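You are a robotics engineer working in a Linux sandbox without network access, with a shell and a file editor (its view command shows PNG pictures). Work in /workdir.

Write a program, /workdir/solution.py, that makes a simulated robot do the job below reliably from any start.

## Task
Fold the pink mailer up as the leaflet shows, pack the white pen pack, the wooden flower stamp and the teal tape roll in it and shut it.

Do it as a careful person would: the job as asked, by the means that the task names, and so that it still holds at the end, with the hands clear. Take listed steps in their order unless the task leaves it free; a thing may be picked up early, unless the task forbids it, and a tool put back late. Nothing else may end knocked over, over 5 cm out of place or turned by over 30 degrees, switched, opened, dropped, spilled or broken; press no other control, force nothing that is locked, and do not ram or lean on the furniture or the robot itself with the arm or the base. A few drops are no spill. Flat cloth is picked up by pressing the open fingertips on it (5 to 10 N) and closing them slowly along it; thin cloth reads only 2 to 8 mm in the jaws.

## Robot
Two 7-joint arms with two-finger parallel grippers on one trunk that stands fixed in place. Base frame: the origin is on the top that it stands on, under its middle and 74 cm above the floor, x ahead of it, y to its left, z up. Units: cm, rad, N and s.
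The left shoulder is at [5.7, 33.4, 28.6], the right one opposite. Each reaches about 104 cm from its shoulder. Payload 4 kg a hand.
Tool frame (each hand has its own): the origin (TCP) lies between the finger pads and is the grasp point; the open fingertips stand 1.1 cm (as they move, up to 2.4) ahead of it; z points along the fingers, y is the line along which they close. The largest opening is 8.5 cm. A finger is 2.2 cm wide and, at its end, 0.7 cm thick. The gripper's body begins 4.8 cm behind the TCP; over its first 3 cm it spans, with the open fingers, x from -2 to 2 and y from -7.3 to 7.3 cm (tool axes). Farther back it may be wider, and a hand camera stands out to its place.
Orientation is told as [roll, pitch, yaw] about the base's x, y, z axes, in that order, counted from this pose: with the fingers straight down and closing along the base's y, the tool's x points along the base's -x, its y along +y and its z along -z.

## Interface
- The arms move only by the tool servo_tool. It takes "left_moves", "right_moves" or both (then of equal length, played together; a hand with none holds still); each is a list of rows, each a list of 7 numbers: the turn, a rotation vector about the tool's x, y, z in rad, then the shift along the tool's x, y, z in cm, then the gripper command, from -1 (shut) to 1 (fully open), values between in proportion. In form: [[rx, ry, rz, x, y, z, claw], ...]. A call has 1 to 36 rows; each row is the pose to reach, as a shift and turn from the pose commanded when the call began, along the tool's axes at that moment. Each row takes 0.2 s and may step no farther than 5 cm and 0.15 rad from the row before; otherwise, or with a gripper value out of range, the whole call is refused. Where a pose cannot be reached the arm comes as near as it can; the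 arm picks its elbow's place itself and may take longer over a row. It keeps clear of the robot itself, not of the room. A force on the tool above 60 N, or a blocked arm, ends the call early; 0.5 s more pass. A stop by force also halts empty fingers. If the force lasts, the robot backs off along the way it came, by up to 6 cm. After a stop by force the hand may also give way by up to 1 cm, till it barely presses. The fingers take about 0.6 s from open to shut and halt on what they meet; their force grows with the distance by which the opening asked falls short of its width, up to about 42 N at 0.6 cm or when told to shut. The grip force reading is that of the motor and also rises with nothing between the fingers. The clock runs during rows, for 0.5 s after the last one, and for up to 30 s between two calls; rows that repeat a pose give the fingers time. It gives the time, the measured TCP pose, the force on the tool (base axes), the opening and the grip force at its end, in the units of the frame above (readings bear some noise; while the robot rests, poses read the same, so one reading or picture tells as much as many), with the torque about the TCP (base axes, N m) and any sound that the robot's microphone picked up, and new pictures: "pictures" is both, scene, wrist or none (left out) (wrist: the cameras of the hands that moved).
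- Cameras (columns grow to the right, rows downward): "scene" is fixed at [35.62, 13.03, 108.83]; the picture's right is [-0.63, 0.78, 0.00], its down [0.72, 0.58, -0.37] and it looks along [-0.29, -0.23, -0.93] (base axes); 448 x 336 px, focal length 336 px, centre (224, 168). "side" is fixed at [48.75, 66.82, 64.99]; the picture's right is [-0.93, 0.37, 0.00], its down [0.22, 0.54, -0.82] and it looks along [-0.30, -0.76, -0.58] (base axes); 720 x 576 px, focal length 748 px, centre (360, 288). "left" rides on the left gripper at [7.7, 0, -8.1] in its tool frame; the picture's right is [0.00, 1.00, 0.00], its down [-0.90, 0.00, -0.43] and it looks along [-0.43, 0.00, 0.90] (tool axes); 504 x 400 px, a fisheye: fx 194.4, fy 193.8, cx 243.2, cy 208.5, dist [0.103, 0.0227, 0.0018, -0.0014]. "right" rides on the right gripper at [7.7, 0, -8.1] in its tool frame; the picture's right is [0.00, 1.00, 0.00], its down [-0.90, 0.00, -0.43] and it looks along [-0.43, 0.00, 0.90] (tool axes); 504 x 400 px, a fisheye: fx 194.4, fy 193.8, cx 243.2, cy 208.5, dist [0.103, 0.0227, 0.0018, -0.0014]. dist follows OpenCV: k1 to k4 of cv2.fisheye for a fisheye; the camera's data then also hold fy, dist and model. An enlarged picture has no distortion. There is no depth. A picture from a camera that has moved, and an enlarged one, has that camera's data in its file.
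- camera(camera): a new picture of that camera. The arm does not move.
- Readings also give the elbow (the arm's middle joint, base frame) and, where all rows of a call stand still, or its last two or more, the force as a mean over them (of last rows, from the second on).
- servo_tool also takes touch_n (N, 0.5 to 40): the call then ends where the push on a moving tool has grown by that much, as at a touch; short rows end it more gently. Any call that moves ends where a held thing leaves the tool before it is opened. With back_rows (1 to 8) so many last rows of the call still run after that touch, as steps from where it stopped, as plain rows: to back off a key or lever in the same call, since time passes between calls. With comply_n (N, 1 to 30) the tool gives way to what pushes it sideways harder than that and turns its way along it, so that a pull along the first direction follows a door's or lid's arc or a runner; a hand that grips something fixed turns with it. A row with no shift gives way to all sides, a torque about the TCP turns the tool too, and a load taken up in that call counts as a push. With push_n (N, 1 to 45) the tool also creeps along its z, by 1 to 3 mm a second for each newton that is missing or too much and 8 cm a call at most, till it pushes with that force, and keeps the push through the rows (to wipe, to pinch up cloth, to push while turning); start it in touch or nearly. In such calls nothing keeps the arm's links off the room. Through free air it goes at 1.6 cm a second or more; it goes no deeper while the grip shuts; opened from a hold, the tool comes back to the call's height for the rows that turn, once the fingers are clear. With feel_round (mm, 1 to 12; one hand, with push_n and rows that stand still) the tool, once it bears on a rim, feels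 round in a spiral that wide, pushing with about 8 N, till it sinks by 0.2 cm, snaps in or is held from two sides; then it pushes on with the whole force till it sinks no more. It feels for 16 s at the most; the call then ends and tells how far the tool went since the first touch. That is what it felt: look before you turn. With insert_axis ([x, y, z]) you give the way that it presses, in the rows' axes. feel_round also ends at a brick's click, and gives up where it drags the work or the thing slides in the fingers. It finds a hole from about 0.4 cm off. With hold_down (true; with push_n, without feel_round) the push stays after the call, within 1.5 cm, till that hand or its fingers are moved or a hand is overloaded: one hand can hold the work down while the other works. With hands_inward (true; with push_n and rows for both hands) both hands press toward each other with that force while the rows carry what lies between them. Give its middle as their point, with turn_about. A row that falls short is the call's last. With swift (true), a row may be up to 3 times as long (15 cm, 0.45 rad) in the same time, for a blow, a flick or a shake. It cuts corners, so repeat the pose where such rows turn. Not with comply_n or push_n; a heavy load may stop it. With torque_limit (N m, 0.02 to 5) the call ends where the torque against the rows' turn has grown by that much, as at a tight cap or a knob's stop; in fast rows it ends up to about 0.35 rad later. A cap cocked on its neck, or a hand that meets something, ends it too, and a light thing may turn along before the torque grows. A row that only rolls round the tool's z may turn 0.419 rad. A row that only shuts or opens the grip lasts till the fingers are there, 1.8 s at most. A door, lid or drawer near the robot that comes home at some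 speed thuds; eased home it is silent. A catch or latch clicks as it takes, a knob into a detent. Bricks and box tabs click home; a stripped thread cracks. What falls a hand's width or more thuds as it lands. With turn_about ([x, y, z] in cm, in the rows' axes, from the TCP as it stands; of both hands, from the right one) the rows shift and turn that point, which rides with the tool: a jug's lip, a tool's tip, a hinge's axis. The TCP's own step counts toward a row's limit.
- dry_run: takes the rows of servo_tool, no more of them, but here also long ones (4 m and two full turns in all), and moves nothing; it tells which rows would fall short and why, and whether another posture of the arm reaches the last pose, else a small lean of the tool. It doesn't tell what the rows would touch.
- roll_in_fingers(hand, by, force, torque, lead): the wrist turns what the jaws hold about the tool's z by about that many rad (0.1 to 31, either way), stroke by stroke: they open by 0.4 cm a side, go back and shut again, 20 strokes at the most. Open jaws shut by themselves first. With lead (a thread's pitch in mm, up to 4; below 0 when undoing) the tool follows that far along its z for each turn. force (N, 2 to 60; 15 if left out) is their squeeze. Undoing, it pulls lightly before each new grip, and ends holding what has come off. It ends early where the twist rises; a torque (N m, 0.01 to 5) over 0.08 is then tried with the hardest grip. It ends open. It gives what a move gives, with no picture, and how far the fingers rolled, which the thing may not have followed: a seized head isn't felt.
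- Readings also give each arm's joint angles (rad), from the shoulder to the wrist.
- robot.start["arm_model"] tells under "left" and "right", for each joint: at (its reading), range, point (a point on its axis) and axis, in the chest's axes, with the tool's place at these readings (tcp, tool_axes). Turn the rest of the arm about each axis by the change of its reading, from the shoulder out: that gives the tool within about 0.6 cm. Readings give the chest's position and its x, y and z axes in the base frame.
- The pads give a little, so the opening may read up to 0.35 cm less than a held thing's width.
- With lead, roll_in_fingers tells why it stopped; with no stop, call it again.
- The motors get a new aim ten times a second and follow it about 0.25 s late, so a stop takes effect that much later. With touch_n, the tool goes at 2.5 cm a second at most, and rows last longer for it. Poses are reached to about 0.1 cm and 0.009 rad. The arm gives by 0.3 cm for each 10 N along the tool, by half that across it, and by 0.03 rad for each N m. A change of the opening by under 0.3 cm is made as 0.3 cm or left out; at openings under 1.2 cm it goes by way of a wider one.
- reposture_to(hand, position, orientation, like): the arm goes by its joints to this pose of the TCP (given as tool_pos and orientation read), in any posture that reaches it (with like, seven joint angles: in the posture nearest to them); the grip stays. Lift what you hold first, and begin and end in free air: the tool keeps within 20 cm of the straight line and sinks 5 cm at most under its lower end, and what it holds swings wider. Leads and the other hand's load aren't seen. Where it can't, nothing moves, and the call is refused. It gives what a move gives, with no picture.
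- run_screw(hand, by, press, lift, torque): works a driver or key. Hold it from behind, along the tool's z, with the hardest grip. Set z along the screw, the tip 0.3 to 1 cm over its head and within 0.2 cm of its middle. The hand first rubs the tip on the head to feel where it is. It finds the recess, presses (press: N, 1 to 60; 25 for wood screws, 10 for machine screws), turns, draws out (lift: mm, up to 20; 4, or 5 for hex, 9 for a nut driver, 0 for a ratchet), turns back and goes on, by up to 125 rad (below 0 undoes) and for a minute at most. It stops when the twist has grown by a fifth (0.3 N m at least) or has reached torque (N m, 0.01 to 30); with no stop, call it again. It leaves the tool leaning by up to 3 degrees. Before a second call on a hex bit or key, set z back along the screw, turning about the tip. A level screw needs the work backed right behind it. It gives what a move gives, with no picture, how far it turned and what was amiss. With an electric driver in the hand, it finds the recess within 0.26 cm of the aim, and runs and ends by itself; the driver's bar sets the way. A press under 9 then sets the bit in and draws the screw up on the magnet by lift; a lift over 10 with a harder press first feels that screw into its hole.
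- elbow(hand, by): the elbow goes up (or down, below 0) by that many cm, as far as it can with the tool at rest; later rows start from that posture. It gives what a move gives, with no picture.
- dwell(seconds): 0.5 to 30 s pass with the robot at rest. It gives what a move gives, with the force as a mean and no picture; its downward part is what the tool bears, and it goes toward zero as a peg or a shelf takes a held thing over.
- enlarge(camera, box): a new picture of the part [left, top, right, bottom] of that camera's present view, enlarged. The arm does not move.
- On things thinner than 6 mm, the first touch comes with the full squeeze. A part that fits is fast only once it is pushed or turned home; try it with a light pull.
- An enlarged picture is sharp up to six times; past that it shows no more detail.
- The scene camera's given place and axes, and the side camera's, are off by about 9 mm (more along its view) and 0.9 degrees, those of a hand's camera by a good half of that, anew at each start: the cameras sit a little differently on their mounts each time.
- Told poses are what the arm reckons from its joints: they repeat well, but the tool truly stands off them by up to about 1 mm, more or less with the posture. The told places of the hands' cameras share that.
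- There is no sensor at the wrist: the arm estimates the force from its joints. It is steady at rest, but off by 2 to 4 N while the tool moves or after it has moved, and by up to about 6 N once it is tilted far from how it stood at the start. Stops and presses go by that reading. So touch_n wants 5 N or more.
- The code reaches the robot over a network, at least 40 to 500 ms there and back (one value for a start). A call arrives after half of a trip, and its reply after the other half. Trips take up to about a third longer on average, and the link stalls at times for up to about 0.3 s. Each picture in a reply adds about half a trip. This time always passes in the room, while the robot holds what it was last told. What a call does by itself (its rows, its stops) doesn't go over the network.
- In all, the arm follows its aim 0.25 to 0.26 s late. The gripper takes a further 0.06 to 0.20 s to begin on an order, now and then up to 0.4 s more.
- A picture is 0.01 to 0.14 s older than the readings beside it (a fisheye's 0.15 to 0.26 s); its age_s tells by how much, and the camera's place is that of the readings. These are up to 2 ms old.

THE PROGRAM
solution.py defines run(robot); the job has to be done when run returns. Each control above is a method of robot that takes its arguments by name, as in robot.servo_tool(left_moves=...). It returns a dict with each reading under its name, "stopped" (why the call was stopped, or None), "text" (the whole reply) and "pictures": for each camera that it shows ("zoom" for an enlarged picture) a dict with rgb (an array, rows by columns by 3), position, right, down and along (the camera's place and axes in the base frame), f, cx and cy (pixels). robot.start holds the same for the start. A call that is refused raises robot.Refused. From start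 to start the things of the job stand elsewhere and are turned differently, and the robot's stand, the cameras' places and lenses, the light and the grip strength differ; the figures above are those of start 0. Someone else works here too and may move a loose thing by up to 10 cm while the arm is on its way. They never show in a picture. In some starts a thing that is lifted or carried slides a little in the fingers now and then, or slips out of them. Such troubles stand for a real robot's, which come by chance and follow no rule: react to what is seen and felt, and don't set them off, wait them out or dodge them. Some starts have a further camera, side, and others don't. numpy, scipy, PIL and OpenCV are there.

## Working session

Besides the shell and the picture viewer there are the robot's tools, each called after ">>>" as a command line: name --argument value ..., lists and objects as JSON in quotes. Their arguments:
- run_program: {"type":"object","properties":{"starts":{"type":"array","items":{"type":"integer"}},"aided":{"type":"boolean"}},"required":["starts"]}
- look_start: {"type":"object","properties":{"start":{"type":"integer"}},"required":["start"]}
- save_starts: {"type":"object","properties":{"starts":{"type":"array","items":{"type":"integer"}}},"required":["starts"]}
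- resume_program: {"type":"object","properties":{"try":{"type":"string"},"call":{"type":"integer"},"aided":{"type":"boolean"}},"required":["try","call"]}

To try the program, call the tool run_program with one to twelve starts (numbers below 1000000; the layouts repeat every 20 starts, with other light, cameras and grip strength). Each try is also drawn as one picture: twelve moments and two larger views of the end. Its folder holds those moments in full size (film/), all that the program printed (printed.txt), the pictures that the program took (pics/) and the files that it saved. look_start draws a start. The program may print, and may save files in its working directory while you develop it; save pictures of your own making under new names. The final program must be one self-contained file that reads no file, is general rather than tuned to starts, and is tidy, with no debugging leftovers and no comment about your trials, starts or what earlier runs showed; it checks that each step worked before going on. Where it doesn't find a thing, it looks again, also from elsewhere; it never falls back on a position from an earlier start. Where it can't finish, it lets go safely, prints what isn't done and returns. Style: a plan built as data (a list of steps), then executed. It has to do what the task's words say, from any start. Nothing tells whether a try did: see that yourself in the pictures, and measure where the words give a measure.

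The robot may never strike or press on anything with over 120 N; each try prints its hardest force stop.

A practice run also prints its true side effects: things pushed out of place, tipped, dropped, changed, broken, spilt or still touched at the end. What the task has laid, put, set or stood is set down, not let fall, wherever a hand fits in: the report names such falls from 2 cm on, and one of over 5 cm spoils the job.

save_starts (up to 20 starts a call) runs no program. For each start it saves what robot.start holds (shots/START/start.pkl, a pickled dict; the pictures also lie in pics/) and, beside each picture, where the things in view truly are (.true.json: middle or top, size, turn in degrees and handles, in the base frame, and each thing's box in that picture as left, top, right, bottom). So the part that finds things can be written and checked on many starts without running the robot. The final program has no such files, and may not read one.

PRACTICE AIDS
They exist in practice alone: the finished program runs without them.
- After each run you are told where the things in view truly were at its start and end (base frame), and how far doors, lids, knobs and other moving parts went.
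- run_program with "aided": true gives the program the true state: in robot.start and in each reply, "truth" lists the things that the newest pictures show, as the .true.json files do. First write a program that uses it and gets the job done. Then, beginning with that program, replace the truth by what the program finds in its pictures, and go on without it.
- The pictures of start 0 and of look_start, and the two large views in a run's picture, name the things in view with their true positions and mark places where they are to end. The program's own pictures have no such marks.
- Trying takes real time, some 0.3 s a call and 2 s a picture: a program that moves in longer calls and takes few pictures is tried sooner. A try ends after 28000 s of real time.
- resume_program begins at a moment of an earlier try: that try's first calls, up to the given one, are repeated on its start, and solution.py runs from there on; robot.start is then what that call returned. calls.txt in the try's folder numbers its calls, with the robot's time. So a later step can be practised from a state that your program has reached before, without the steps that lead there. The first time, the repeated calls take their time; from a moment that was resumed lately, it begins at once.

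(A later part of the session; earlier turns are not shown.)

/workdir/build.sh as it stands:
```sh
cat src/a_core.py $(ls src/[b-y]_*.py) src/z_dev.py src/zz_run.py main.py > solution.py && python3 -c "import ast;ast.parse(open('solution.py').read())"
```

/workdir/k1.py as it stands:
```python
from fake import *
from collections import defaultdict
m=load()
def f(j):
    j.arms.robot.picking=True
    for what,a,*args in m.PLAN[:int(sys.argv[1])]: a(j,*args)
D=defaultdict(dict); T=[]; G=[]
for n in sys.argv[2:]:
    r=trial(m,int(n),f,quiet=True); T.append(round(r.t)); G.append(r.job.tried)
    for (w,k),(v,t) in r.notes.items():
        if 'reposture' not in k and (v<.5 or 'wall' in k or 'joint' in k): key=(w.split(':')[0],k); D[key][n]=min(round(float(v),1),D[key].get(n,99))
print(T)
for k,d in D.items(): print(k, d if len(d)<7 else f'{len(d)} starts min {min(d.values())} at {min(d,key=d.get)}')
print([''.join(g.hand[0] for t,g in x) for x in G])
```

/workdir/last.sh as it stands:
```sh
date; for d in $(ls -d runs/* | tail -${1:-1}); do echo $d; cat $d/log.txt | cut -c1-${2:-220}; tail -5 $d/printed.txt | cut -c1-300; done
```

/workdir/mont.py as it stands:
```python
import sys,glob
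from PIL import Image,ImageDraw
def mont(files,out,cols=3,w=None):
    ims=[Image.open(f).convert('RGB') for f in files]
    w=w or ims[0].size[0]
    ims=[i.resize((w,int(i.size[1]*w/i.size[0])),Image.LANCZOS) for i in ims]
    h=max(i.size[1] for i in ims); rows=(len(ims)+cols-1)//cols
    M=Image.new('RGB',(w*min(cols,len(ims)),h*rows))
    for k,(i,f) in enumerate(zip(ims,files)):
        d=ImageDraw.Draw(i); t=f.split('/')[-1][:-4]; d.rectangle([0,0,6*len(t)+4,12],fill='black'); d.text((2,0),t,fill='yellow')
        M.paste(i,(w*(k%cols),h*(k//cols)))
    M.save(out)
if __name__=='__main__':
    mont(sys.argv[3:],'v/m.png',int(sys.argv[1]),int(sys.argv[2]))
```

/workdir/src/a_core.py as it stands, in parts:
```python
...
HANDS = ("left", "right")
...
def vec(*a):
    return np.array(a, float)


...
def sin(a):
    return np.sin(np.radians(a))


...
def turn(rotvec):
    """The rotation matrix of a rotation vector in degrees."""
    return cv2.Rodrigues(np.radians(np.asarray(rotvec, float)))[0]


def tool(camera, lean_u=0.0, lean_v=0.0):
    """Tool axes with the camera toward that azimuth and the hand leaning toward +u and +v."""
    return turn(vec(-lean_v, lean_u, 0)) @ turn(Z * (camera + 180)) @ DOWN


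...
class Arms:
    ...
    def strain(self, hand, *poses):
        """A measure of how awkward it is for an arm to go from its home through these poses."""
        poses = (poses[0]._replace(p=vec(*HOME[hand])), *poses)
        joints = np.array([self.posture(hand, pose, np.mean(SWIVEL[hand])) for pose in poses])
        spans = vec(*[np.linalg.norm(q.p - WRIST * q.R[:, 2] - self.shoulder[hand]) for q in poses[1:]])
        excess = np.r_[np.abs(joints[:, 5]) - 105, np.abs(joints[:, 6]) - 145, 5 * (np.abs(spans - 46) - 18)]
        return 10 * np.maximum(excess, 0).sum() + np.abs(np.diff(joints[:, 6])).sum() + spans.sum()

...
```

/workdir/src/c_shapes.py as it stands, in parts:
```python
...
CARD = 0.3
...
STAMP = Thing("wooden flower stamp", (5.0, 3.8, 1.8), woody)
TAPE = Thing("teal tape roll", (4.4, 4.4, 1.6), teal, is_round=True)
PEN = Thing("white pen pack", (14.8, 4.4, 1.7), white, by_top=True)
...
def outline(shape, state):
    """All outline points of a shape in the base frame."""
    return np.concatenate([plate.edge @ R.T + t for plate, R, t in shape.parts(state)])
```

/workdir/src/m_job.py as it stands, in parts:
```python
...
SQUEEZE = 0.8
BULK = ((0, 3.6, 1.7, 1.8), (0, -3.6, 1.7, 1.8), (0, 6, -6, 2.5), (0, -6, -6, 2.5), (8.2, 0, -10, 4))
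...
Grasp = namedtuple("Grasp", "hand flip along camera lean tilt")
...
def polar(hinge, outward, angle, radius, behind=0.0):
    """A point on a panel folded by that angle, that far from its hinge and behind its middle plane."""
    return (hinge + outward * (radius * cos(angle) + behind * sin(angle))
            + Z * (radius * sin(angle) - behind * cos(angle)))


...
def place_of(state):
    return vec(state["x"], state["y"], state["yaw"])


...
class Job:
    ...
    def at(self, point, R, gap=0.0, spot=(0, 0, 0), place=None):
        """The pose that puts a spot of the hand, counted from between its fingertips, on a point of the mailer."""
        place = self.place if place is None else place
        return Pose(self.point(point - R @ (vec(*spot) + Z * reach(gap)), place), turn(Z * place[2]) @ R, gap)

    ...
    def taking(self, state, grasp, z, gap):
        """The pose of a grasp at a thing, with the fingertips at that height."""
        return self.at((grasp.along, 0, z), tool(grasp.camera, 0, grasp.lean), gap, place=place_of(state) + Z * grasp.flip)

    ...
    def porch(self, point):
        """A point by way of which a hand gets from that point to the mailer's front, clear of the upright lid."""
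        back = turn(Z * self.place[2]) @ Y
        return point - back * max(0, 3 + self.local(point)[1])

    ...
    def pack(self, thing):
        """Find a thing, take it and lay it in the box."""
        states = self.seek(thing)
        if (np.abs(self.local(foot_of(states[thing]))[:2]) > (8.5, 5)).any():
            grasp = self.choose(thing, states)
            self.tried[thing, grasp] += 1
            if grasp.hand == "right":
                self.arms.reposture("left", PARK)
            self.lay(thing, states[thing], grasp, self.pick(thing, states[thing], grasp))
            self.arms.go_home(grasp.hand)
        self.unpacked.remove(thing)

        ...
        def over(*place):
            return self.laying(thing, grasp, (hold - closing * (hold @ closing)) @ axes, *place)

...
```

```bash
cd /workdir && sh last.sh 1 170; python3 mont.py 4 400 $(ls runs/058_start9/pics/*.png | tail -12)
```

```text
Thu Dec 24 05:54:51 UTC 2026
runs/058_start9
== 14 set the open box ready #217 315s
#218 317s R(-27.6,-10.5,17.9|3.0) F(-1,-1,-3) d(0.1,0.1,-0|0) bw=89 fw=90 lfe=90 liw=95 rbe=90 rfe=90 riw=96 row=90 rwt=83
#219 319s L(2.7,-5.0,3.9|0.3) F(0,-1,1) d(-2.7,0.9,-8|0) 
#220 320s L(6.3,-5.0,4.1|3.2) F(1,-1,1) d(0.1,0.2,-0|0) 
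#221 321s L(7.0,-5.0,11.1|3.2) F(-2,-2,1) d(0.1,0.2,-0|0) lwt=85 lfe- liw-
  see#225 n=611 0.5s err(0.31,-0.08,-0.3) POSE! riw=90~0/96 liw=90~0/95
== 15 pack the wooden flower stamp #225 321s
  spot#230 flower r38 c=2.3 err(0.1,-0.2,0.1,-1)
  spot#230 tape r38 c=2.8 err(0.2,-0.1,0.0,0)
  spot#230 pen r38 c=3.4 err(0.3,-0.1,-0.1,-1)
#231 328s L(22.3,-8.0,21.0|8.5) F(2,-2,2) d(0.1,0.3,0|0) liw=95 low=90 bw- rbe- rfe-
#232 329s rep left 0.01 
  spot#236 flower r12 c=1.5 err(0.2,-0.1,-0.1,-0)
  spot#240 flower r12 c=1.5 err(0.2,-0.2,-0.1,-1)
#241 334s L(25.4,3.3,3.3|7.0) F(-0,-2,2) d(0.1,0.3,0|0) bw=89 rbe=90 liw-
#242 337s L(25.4,3.3,1.2|7.0) F(-3,-1,4) d(0.1,0.3,0|0) liw=95 >> stopped in row 10 (left hand): the force on the tool changed by as much as was asked; the commanded pose
#243 338s L(25.5,3.0,1.9|7.0) F(-1,-3,0) d(0.1,0.3,0|0) 
#244 339s L(25.5,3.2,1.4|5.0) F(-2,-2,0) d(0.1,0.3,0|0) 
  spot#247 flower r12 c=1.4 err(0.2,-0.1,0.0,-0)
#248 341s L(25.5,3.2,4.5|5.0) F(-2,-1,1) d(0.1,0.3,0|0) liw-
  see#252 n=582 0.3s err(0.25,-0.05,-0.2) riw=90~0/96 liw=90~0/95
  see#257 n=557 0.5s err(0.13,-0.01,-0.2) riw=90~0/96 liw=90~0/95
  held left slid [ 0.05  0.05 -0.22] pitch 1 err [-0.18 -0.15  0.31]
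#259 347s L(2.8,2.9,3.4|5.0) F(-1,-2,0) d(0.0,0.1,0|1) liw=95 rbe-
#260 350s L(2.8,2.9,1.2|5.0) F(-1,-2,2) d(0.0,0.1,0|0)  >> stopped in row 10 (left hand): the force on the tool changed by as much as was asked; the commanded pose now li
#261 351s L(2.8,2.9,1.3|5.6) F(-2,-0,0) d(0.0,0.1,0|0) 
#262 353s L(2.7,-3.0,11.2|5.6) F(-0,-0,-1) d(0.0,0.1,0|0) 
  see#266 n=624 0.4s err(0.07,-0.03,-0.2) riw=90~0/96 liw=90~0/95
  spot#269 flower r12 c=1.8 err(0.1,-0.1,-0.0,-1)
  INBOX flower seen [2.69 3.   0.29] flower[2.72 3.04 0.3 ] a0 t0
#270 356s L(22.4,-7.7,20.3|5.6) F(-3,-3,-2) d(0.0,0.1,0|0) rbe=90 bw- fw-
== 16 pack the teal tape roll #270 356s
  spot#275 tape r38 c=2.8 err(0.2,-0.1,0.0,0)
  spot#275 pen r38 c=3.4 err(0.3,-0.1,-0.1,-1)
#276 360s L(22.2,-8.2,20.9|8.5) F(-2,-2,0) d(0.0,0.1,0|0) fw=90 rbe-
#277 363s rep left 0.03 
  spot#281 tape r12 c=2.5 err(0.2,-0.1,0.1,0)
  spot#285 tape r12 c=1.8 err(0.2,-0.1,0.1,0)
#286 368s L(27.8,-5.2,3.3|6.4) F(-2,-4,2) d(0.0,0.1,0|0) bw=89
#287 370s L(27.7,-5.3,1.2|6.4) F(-1,-2,2) d(0.0,0.1,0|0)  >> stopped in row 10 (left hand): the force on the tool changed by as much as was asked; the commanded pose now 
#288 371s L(27.8,-5.2,1.8|6.4) F(-2,-2,1) d(0.0,0.1,0|0) 
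#289 372s L(27.7,-5.2,1.5|4.3) F(-2,-2,1) d(0.0,0.1,0|0) 
  spot#292 tape r12 c=1.4 err(0.2,-0.1,0.0,0)
#293 374s L(27.8,-5.2,4.4|4.3) F(-3,0,-0) d(0.0,0.1,0|0) 
  see#297 n=673 0.3s err(0.03,-0.02,-0.2) riw=90~0/96 liw=90~0/95
  see#302 n=636 0.5s err(0.10,-0.06,-0.2) riw=90~0/96 liw=90~0/95
  held left slid [-0.   -0.01 -0.  ] pitch 0 err [-0.19 -0.24  0.17]
#304 381s L(-3.1,2.8,3.5|4.3) F(-1,-1,2) d(0.1,0.1,0|0) 
#305 384s L(-3.1,2.8,1.1|4.2) F(-2,-3,2) d(0.1,0.1,-0|0)  >> stopped in row 10 (left hand): the force on the tool changed by as much as was asked; the commanded pose now 
#306 386s L(-3.1,2.8,1.3|5.0) F(-2,-2,3) d(0.1,0.1,-0|0) 
#307 387s L(-3.1,-2.9,11.3|5.0) F(-0,-2,0) d(0.1,0.1,-0|0) 
  see#311 n=673 0.4s err(0.02,-0.06,0.0) riw=90~0/96 liw=90~0/95
  spot#314 tape r12 c=1.6 err(0.1,-0.0,-0.1,0)
  INBOX tape seen [-3.23  2.76  0.23] tape[-3.25  2.82  0.3 ] a62 t0
#315 390s L(21.8,-7.8,20.2|5.0) F(-1,-1,4) d(0.1,0.0,-0|0) rbe=90 bw- fw-
== 17 pack the white pen pack #315 390s
  spot#320 pen r38 c=3.3 err(0.3,-0.1,-0.1,-1)
#321 395s rep left 0.04 
#322 396s R(-22.8,-15.3,17.8|3.0) F(-1,-1,-3) d(0.1,0.0,-0|0) bw=89 fw=90 rbe-
#323 404s rep right 0.03 
#325 405s rep right 0.03 
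  spot#329 pen r12 c=1.7 err(0.2,-0.0,0.2,-0)
  spot#333 pen r12 c=1.3 err(0.2,-0.0,0.2,-1)
#334 412s R(28.8,10.9,3.3|6.4) F(-0,-1,-1) d(0.1,0.0,-0|0) rbe=90 low- lwt-
#335 414s R(28.9,10.9,0.9|6.4) F(-1,-1,1) d(0.1,0.0,-0|0)  >> stopped in row 11 (right hand): the force on the tool changed by as much as was asked; the commanded pose no
#336 415s R(28.8,10.9,1.8|6.4) F(-0,-1,-1) d(0.1,0.0,-0|0) 
#337 417s R(28.8,10.9,1.4|4.3) F(-0,-1,-1) d(0.1,0.0,-0|0) 
  spot#340 pen r12 c=0.7 err(0.2,-0.0,-0.0,-0)
EVENT #341 order slid [-0.01 -0.01  2.97] tilt 0
#341 419s R(28.8,10.9,4.4|4.3) F(0,-1,-2) d(0.1,0.0,-0|0) 
  see#345 n=507 0.4s err(-0.02,0.07,0.0) riw=90~0/96 liw=90~0/95
  see#350 n=433 0.5s err(0.07,-0.06,0.0) riw=90~0/96 liw=90~0/95
  held right slid [-0.06  0.   -0.15] pitch 1 err [0.23 0.02 0.24]
#352 428s R(-4.3,-1.7,5.8|4.3) F(0,-1,-2) d(0.0,-0.1,1|0) bw=90 lfe=90 low=90 lwt=85 rbe-
#353 430s R(-4.4,-1.8,3.9|4.3) F(-1,-0,-1) d(0.0,-0.2,2|0) l=-2 >> stopped in row 8 (right hand): the force on the tool changed by as much as was asked; the commanded pos
EVENT #354 pen let go [ 0.8 -0.3 -2. ] to z 1.2 yaw -3 tilt 0 hand 6 off
#354 431s R(-4.3,-1.7,4.0|5.0) F(-1,-1,-1) d(-0.0,-0.6,2|0) bw=89 l=-5
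#355 433s R(-4.2,-3.0,13.4|5.0) F(-1,-2,-0) d(0.0,-0.5,2|0) l=-3 row-
  see#359 n=421 0.4s err(0.13,-0.08,-0.4) riw=90~0/96 liw=90~0/95
  spot#362 pen r12 c=0.8 err(0.1,-0.1,0.1,-0)
  INBOX pen seen [-0.15 -1.84  0.41] flower[3.4  3.11 0.3 ] a0 t0 tape[-3.28  2.82  0.3 ] a61 t0 pen[-0.13 -1.9   0.35] a-5 t0
#363 436s R(-23.2,-14.6,18.1|5.0) F(-0,-2,-2) d(0.1,0.1,0|0) rfe=90 riw-
== END 363
real 263.4718806743622
```

View /workdir/v/m.png

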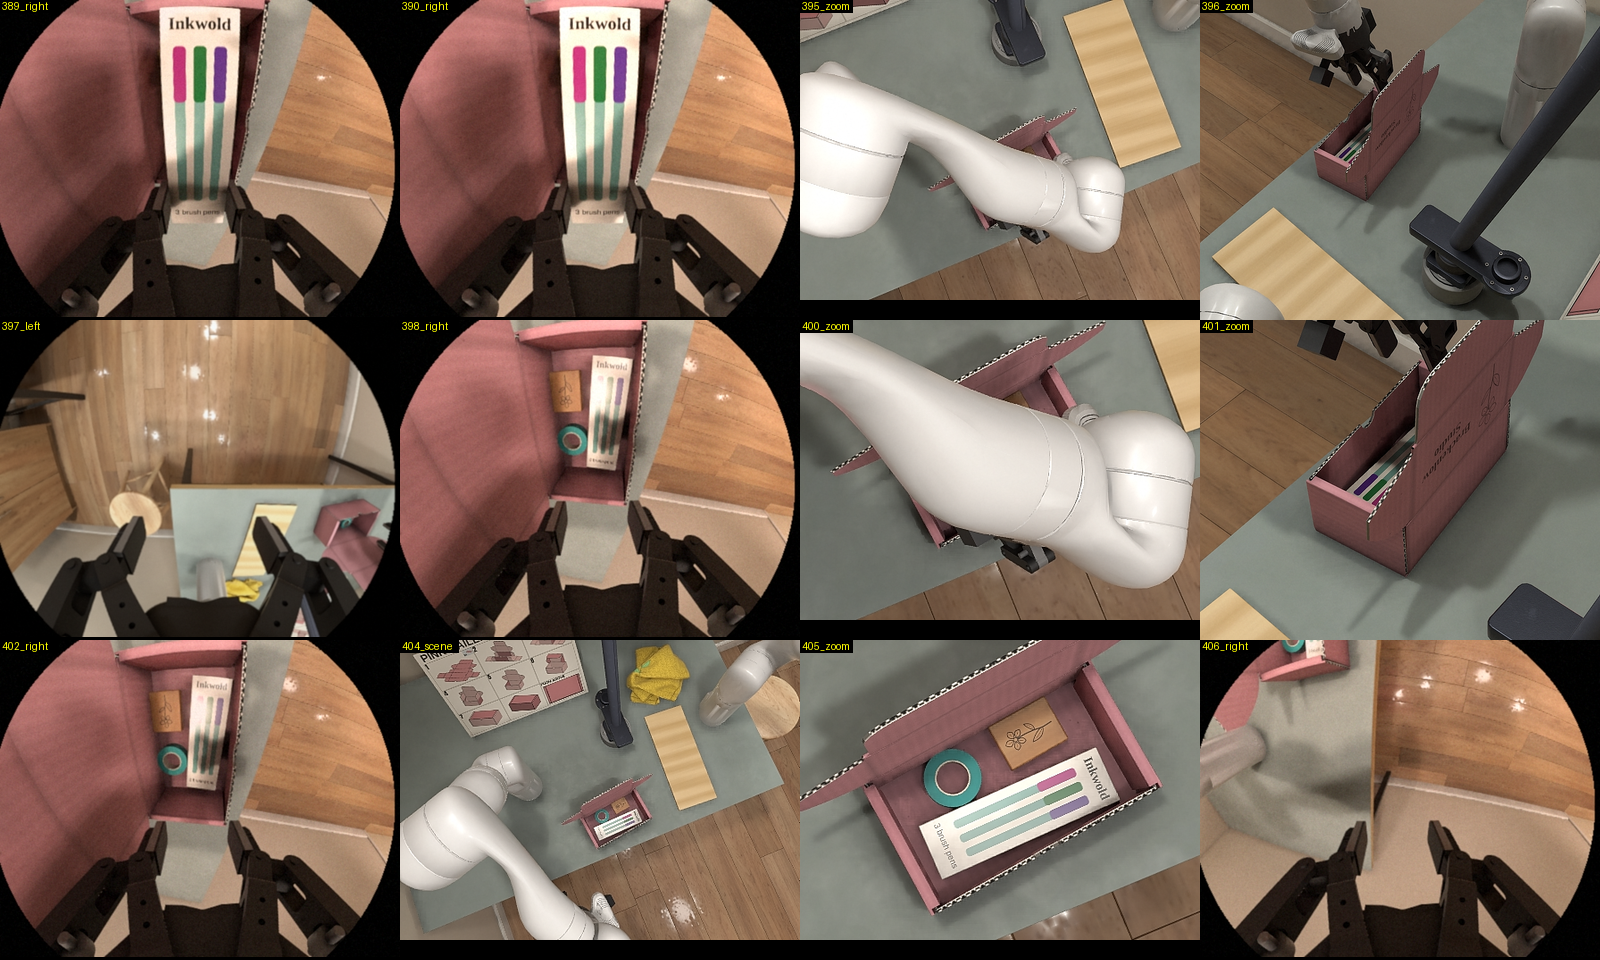

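```bash
cd /workdir && cat > ed.py <<'E'
class F:
    def __init__(s,n): s.n='/workdir/src/'+n+'.py'; s.t=open(s.n).read()
    def sub(s,a,b):
        assert s.t.count(a)==1,(a,s.t.count(a)); s.t=s.t.replace(a,b); return s
    def all(s,a,b):
        assert a in s.t,a; s.t=s.t.replace(a,b); return s
    def cut(s,a,b,new):
        assert s.t.count(a)==1,(a,s.t.count(a)); i=s.t.index(a); j=s.t.index(b,i); s.t=s.t[:i]+new+s.t[j:]; return s
    def __enter__(s): return s
    def __exit__(s,e,*a):
        if not e: open(s.n,'w').write(s.t)
E
python3 - <<'E'
from ed import F
with F('m_job') as f:
    f.cut('Grasp = namedtuple','\n\ndef polar(','''Grasp = namedtuple("Grasp", "thing hand flip camera")
Grip = namedtuple("Grip", "width along lean flips cameras")
Berth = namedtuple("Berth", "u v tilt skew lean")
GRIPS = {STAMP: Grip(5.0, 0, -15, (0, 180), [270]),
         TAPE: Grip(4.4, 0, -15, range(0, 360, 15), [270]),
         PEN: Grip(4.4, 4.5, 0, (0, 180), (0, 180))}
BERTHS = {STAMP: Berth(2.8, 2.9, -10, 0, 0), TAPE: Berth(-3.2, 2.65, 10, 0, 0), PEN: Berth(0, -1.6, -13, 4, 9)}
''')
    f.cut('    def taking(','    def porch(','''    def taking(self, state, grasp, z, gap):
        """The pose of a grasp at its thing, with the fingertips at that height."""
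        grip = GRIPS[grasp.thing]
        return self.at((grip.along, 0, z), tool(grasp.camera, 0, grip.lean), gap, place=place_of(state) + Z * grasp.flip)

    def laying(self, grasp, hold, v, z, lean=0.0, gap=None):
        """The pose that has a thing, held at that point of it, that high over its berth.

        The thing is tilted a little, so that the hand clears the walls and the things already packed.
        """
        grip, berth = GRIPS[grasp.thing], BERTHS[grasp.thing]
        T = turn(Z * berth.skew) @ turn(Y * berth.tilt)
        foot = vec(berth.u, v, CARD + z + grasp.thing.size[0] / 2 * abs(sin(berth.tilt)))
        pose = self.at(foot + T @ hold, turn(X * lean) @ T @ tool(grasp.camera, 0, grip.lean), grip.width)
        return pose._replace(gap=gap or grip.width - SQUEEZE)

    def choose(self, thing, states):
        """The grasp that is easiest on the arm, clear of the other things and the mailer, and has not failed yet."""
        grip, others = GRIPS[thing], [outline(*each) for each in states.items() if each[0] is not thing]
        obstacles = np.concatenate([outline(Mailer, self.state), *others])

        def cost(grasp):
            pose = self.taking(states[thing], grasp, 1.3, grip.width + 2)
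            total = self.arms.strain(grasp.hand, pose, self.laying(grasp, grip.along * X, 0, 0)) + 50 * self.tried[grasp]
            for *spot, radius in BULK:
                offset = obstacles - pose.p - pose.R @ spot
                total += 100 * (radius - np.hypot(*offset[offset[:, 2] > -radius].T[:2]).min(initial=radius))
            return total

        return min((Grasp(thing, *way) for way in product(HANDS, grip.flips, grip.cameras)), key=cost)

''')
    f.all('BERTHS[thing].width','GRIPS[thing].width').sub('abs(sin(grasp.lean))','abs(sin(GRIPS[thing].lean))')
    f.sub('self.laying(thing, grasp, (hold','self.laying(grasp, (hold').sub('berth.width + 0.6','GRIPS[thing].width + 0.6')
    f.sub('over(berth.v, -0.4), touch_n=6, step=0.3','over(berth.v, -0.1), touch_n=12, step=0.3')
with F('z_dev') as f:
    f.sub("and k[0] != 'top'","and k[0] not in ('top', 'inner')").sub("'teal tape roll', 'order board', 'yellow t-shirt', 'pink mailer')","'teal tape roll', 'order board', 'yellow t-shirt', 'pink mailer')").sub("elif far < 7 and","elif k != 'order board' and far < 7 and")
E
: > main.py; sh build.sh; sed -i 's/for t,g in x/for g in x/' k1.py; (python3 k1.py 30 $(seq 0 9) > /tmp/a.txt & python3 k1.py 30 $(seq 10 19) >/tmp/b.txt; wait); cat /tmp/a.txt /tmp/b.txt
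```

```text
[633, 606, 578, 612, 619, 619, 606, 618, 633, 607]
('pry_front', 'L.camera~R.knuckle') 10 starts min 0.1 at 0
('crease_back', 'L.body~R.knuckle') 10 starts min 0.3 at 0
('hold_front', 'R joint6') 9 starts min 4.9 at 1
('pry_front', 'L.camera~R.body') {'2': 0.4, '3': 0.4, '5': 0.4, '6': 0.4, '7': 0.4}
('pry_front', 'R joint4') {'3': 0.2}
[619, 619, 581, 619, 608, 578, 620, 608, 561, 607]
('pry_front', 'L.camera~R.knuckle') 10 starts min 0.1 at 10
('crease_back', 'L.body~R.knuckle') 10 starts min 0.3 at 10
('hold_front', 'R joint6') 9 starts min 4.9 at 12
('pry_front', 'L.camera~R.body') {'11': 0.4, '12': 0.4, '15': 0.4, '18': 0.4}Traceback (most recent call last):
  File "/workdir/k1.py", line 14, in <module>
    print([''.join(g.hand[0] for g in x) for x in G])
           ~~~~~~~^^^^^^^^^^^^^^^^^^^^^^
  File "/workdir/k1.py", line 14, in <genexpr>
    print([''.join(g.hand[0] for g in x) for x in G])
                   ^^^^^^
AttributeError: 'tuple' object has no attribute 'hand'
Traceback (most recent call last):
  File "/workdir/k1.py", line 14, in <module>
    print([''.join(g.hand[0] for g in x) for x in G])
           ~~~~~~~^^^^^^^^^^^^^^^^^^^^^^
  File "/workdir/k1.py", line 14, in <genexpr>
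    print([''.join(g.hand[0] for g in x) for x in G])
                   ^^^^^^
AttributeError: 'tuple' object has no attribute 'hand'
```

```bash
cd /workdir && sed -i 's/self.tried\[thing, grasp\] += 1/self.tried[grasp] += 1/' src/m_job.py && sh build.sh && python3 k1.py 30 3 | tail -1
```

```text
['rlr']
```

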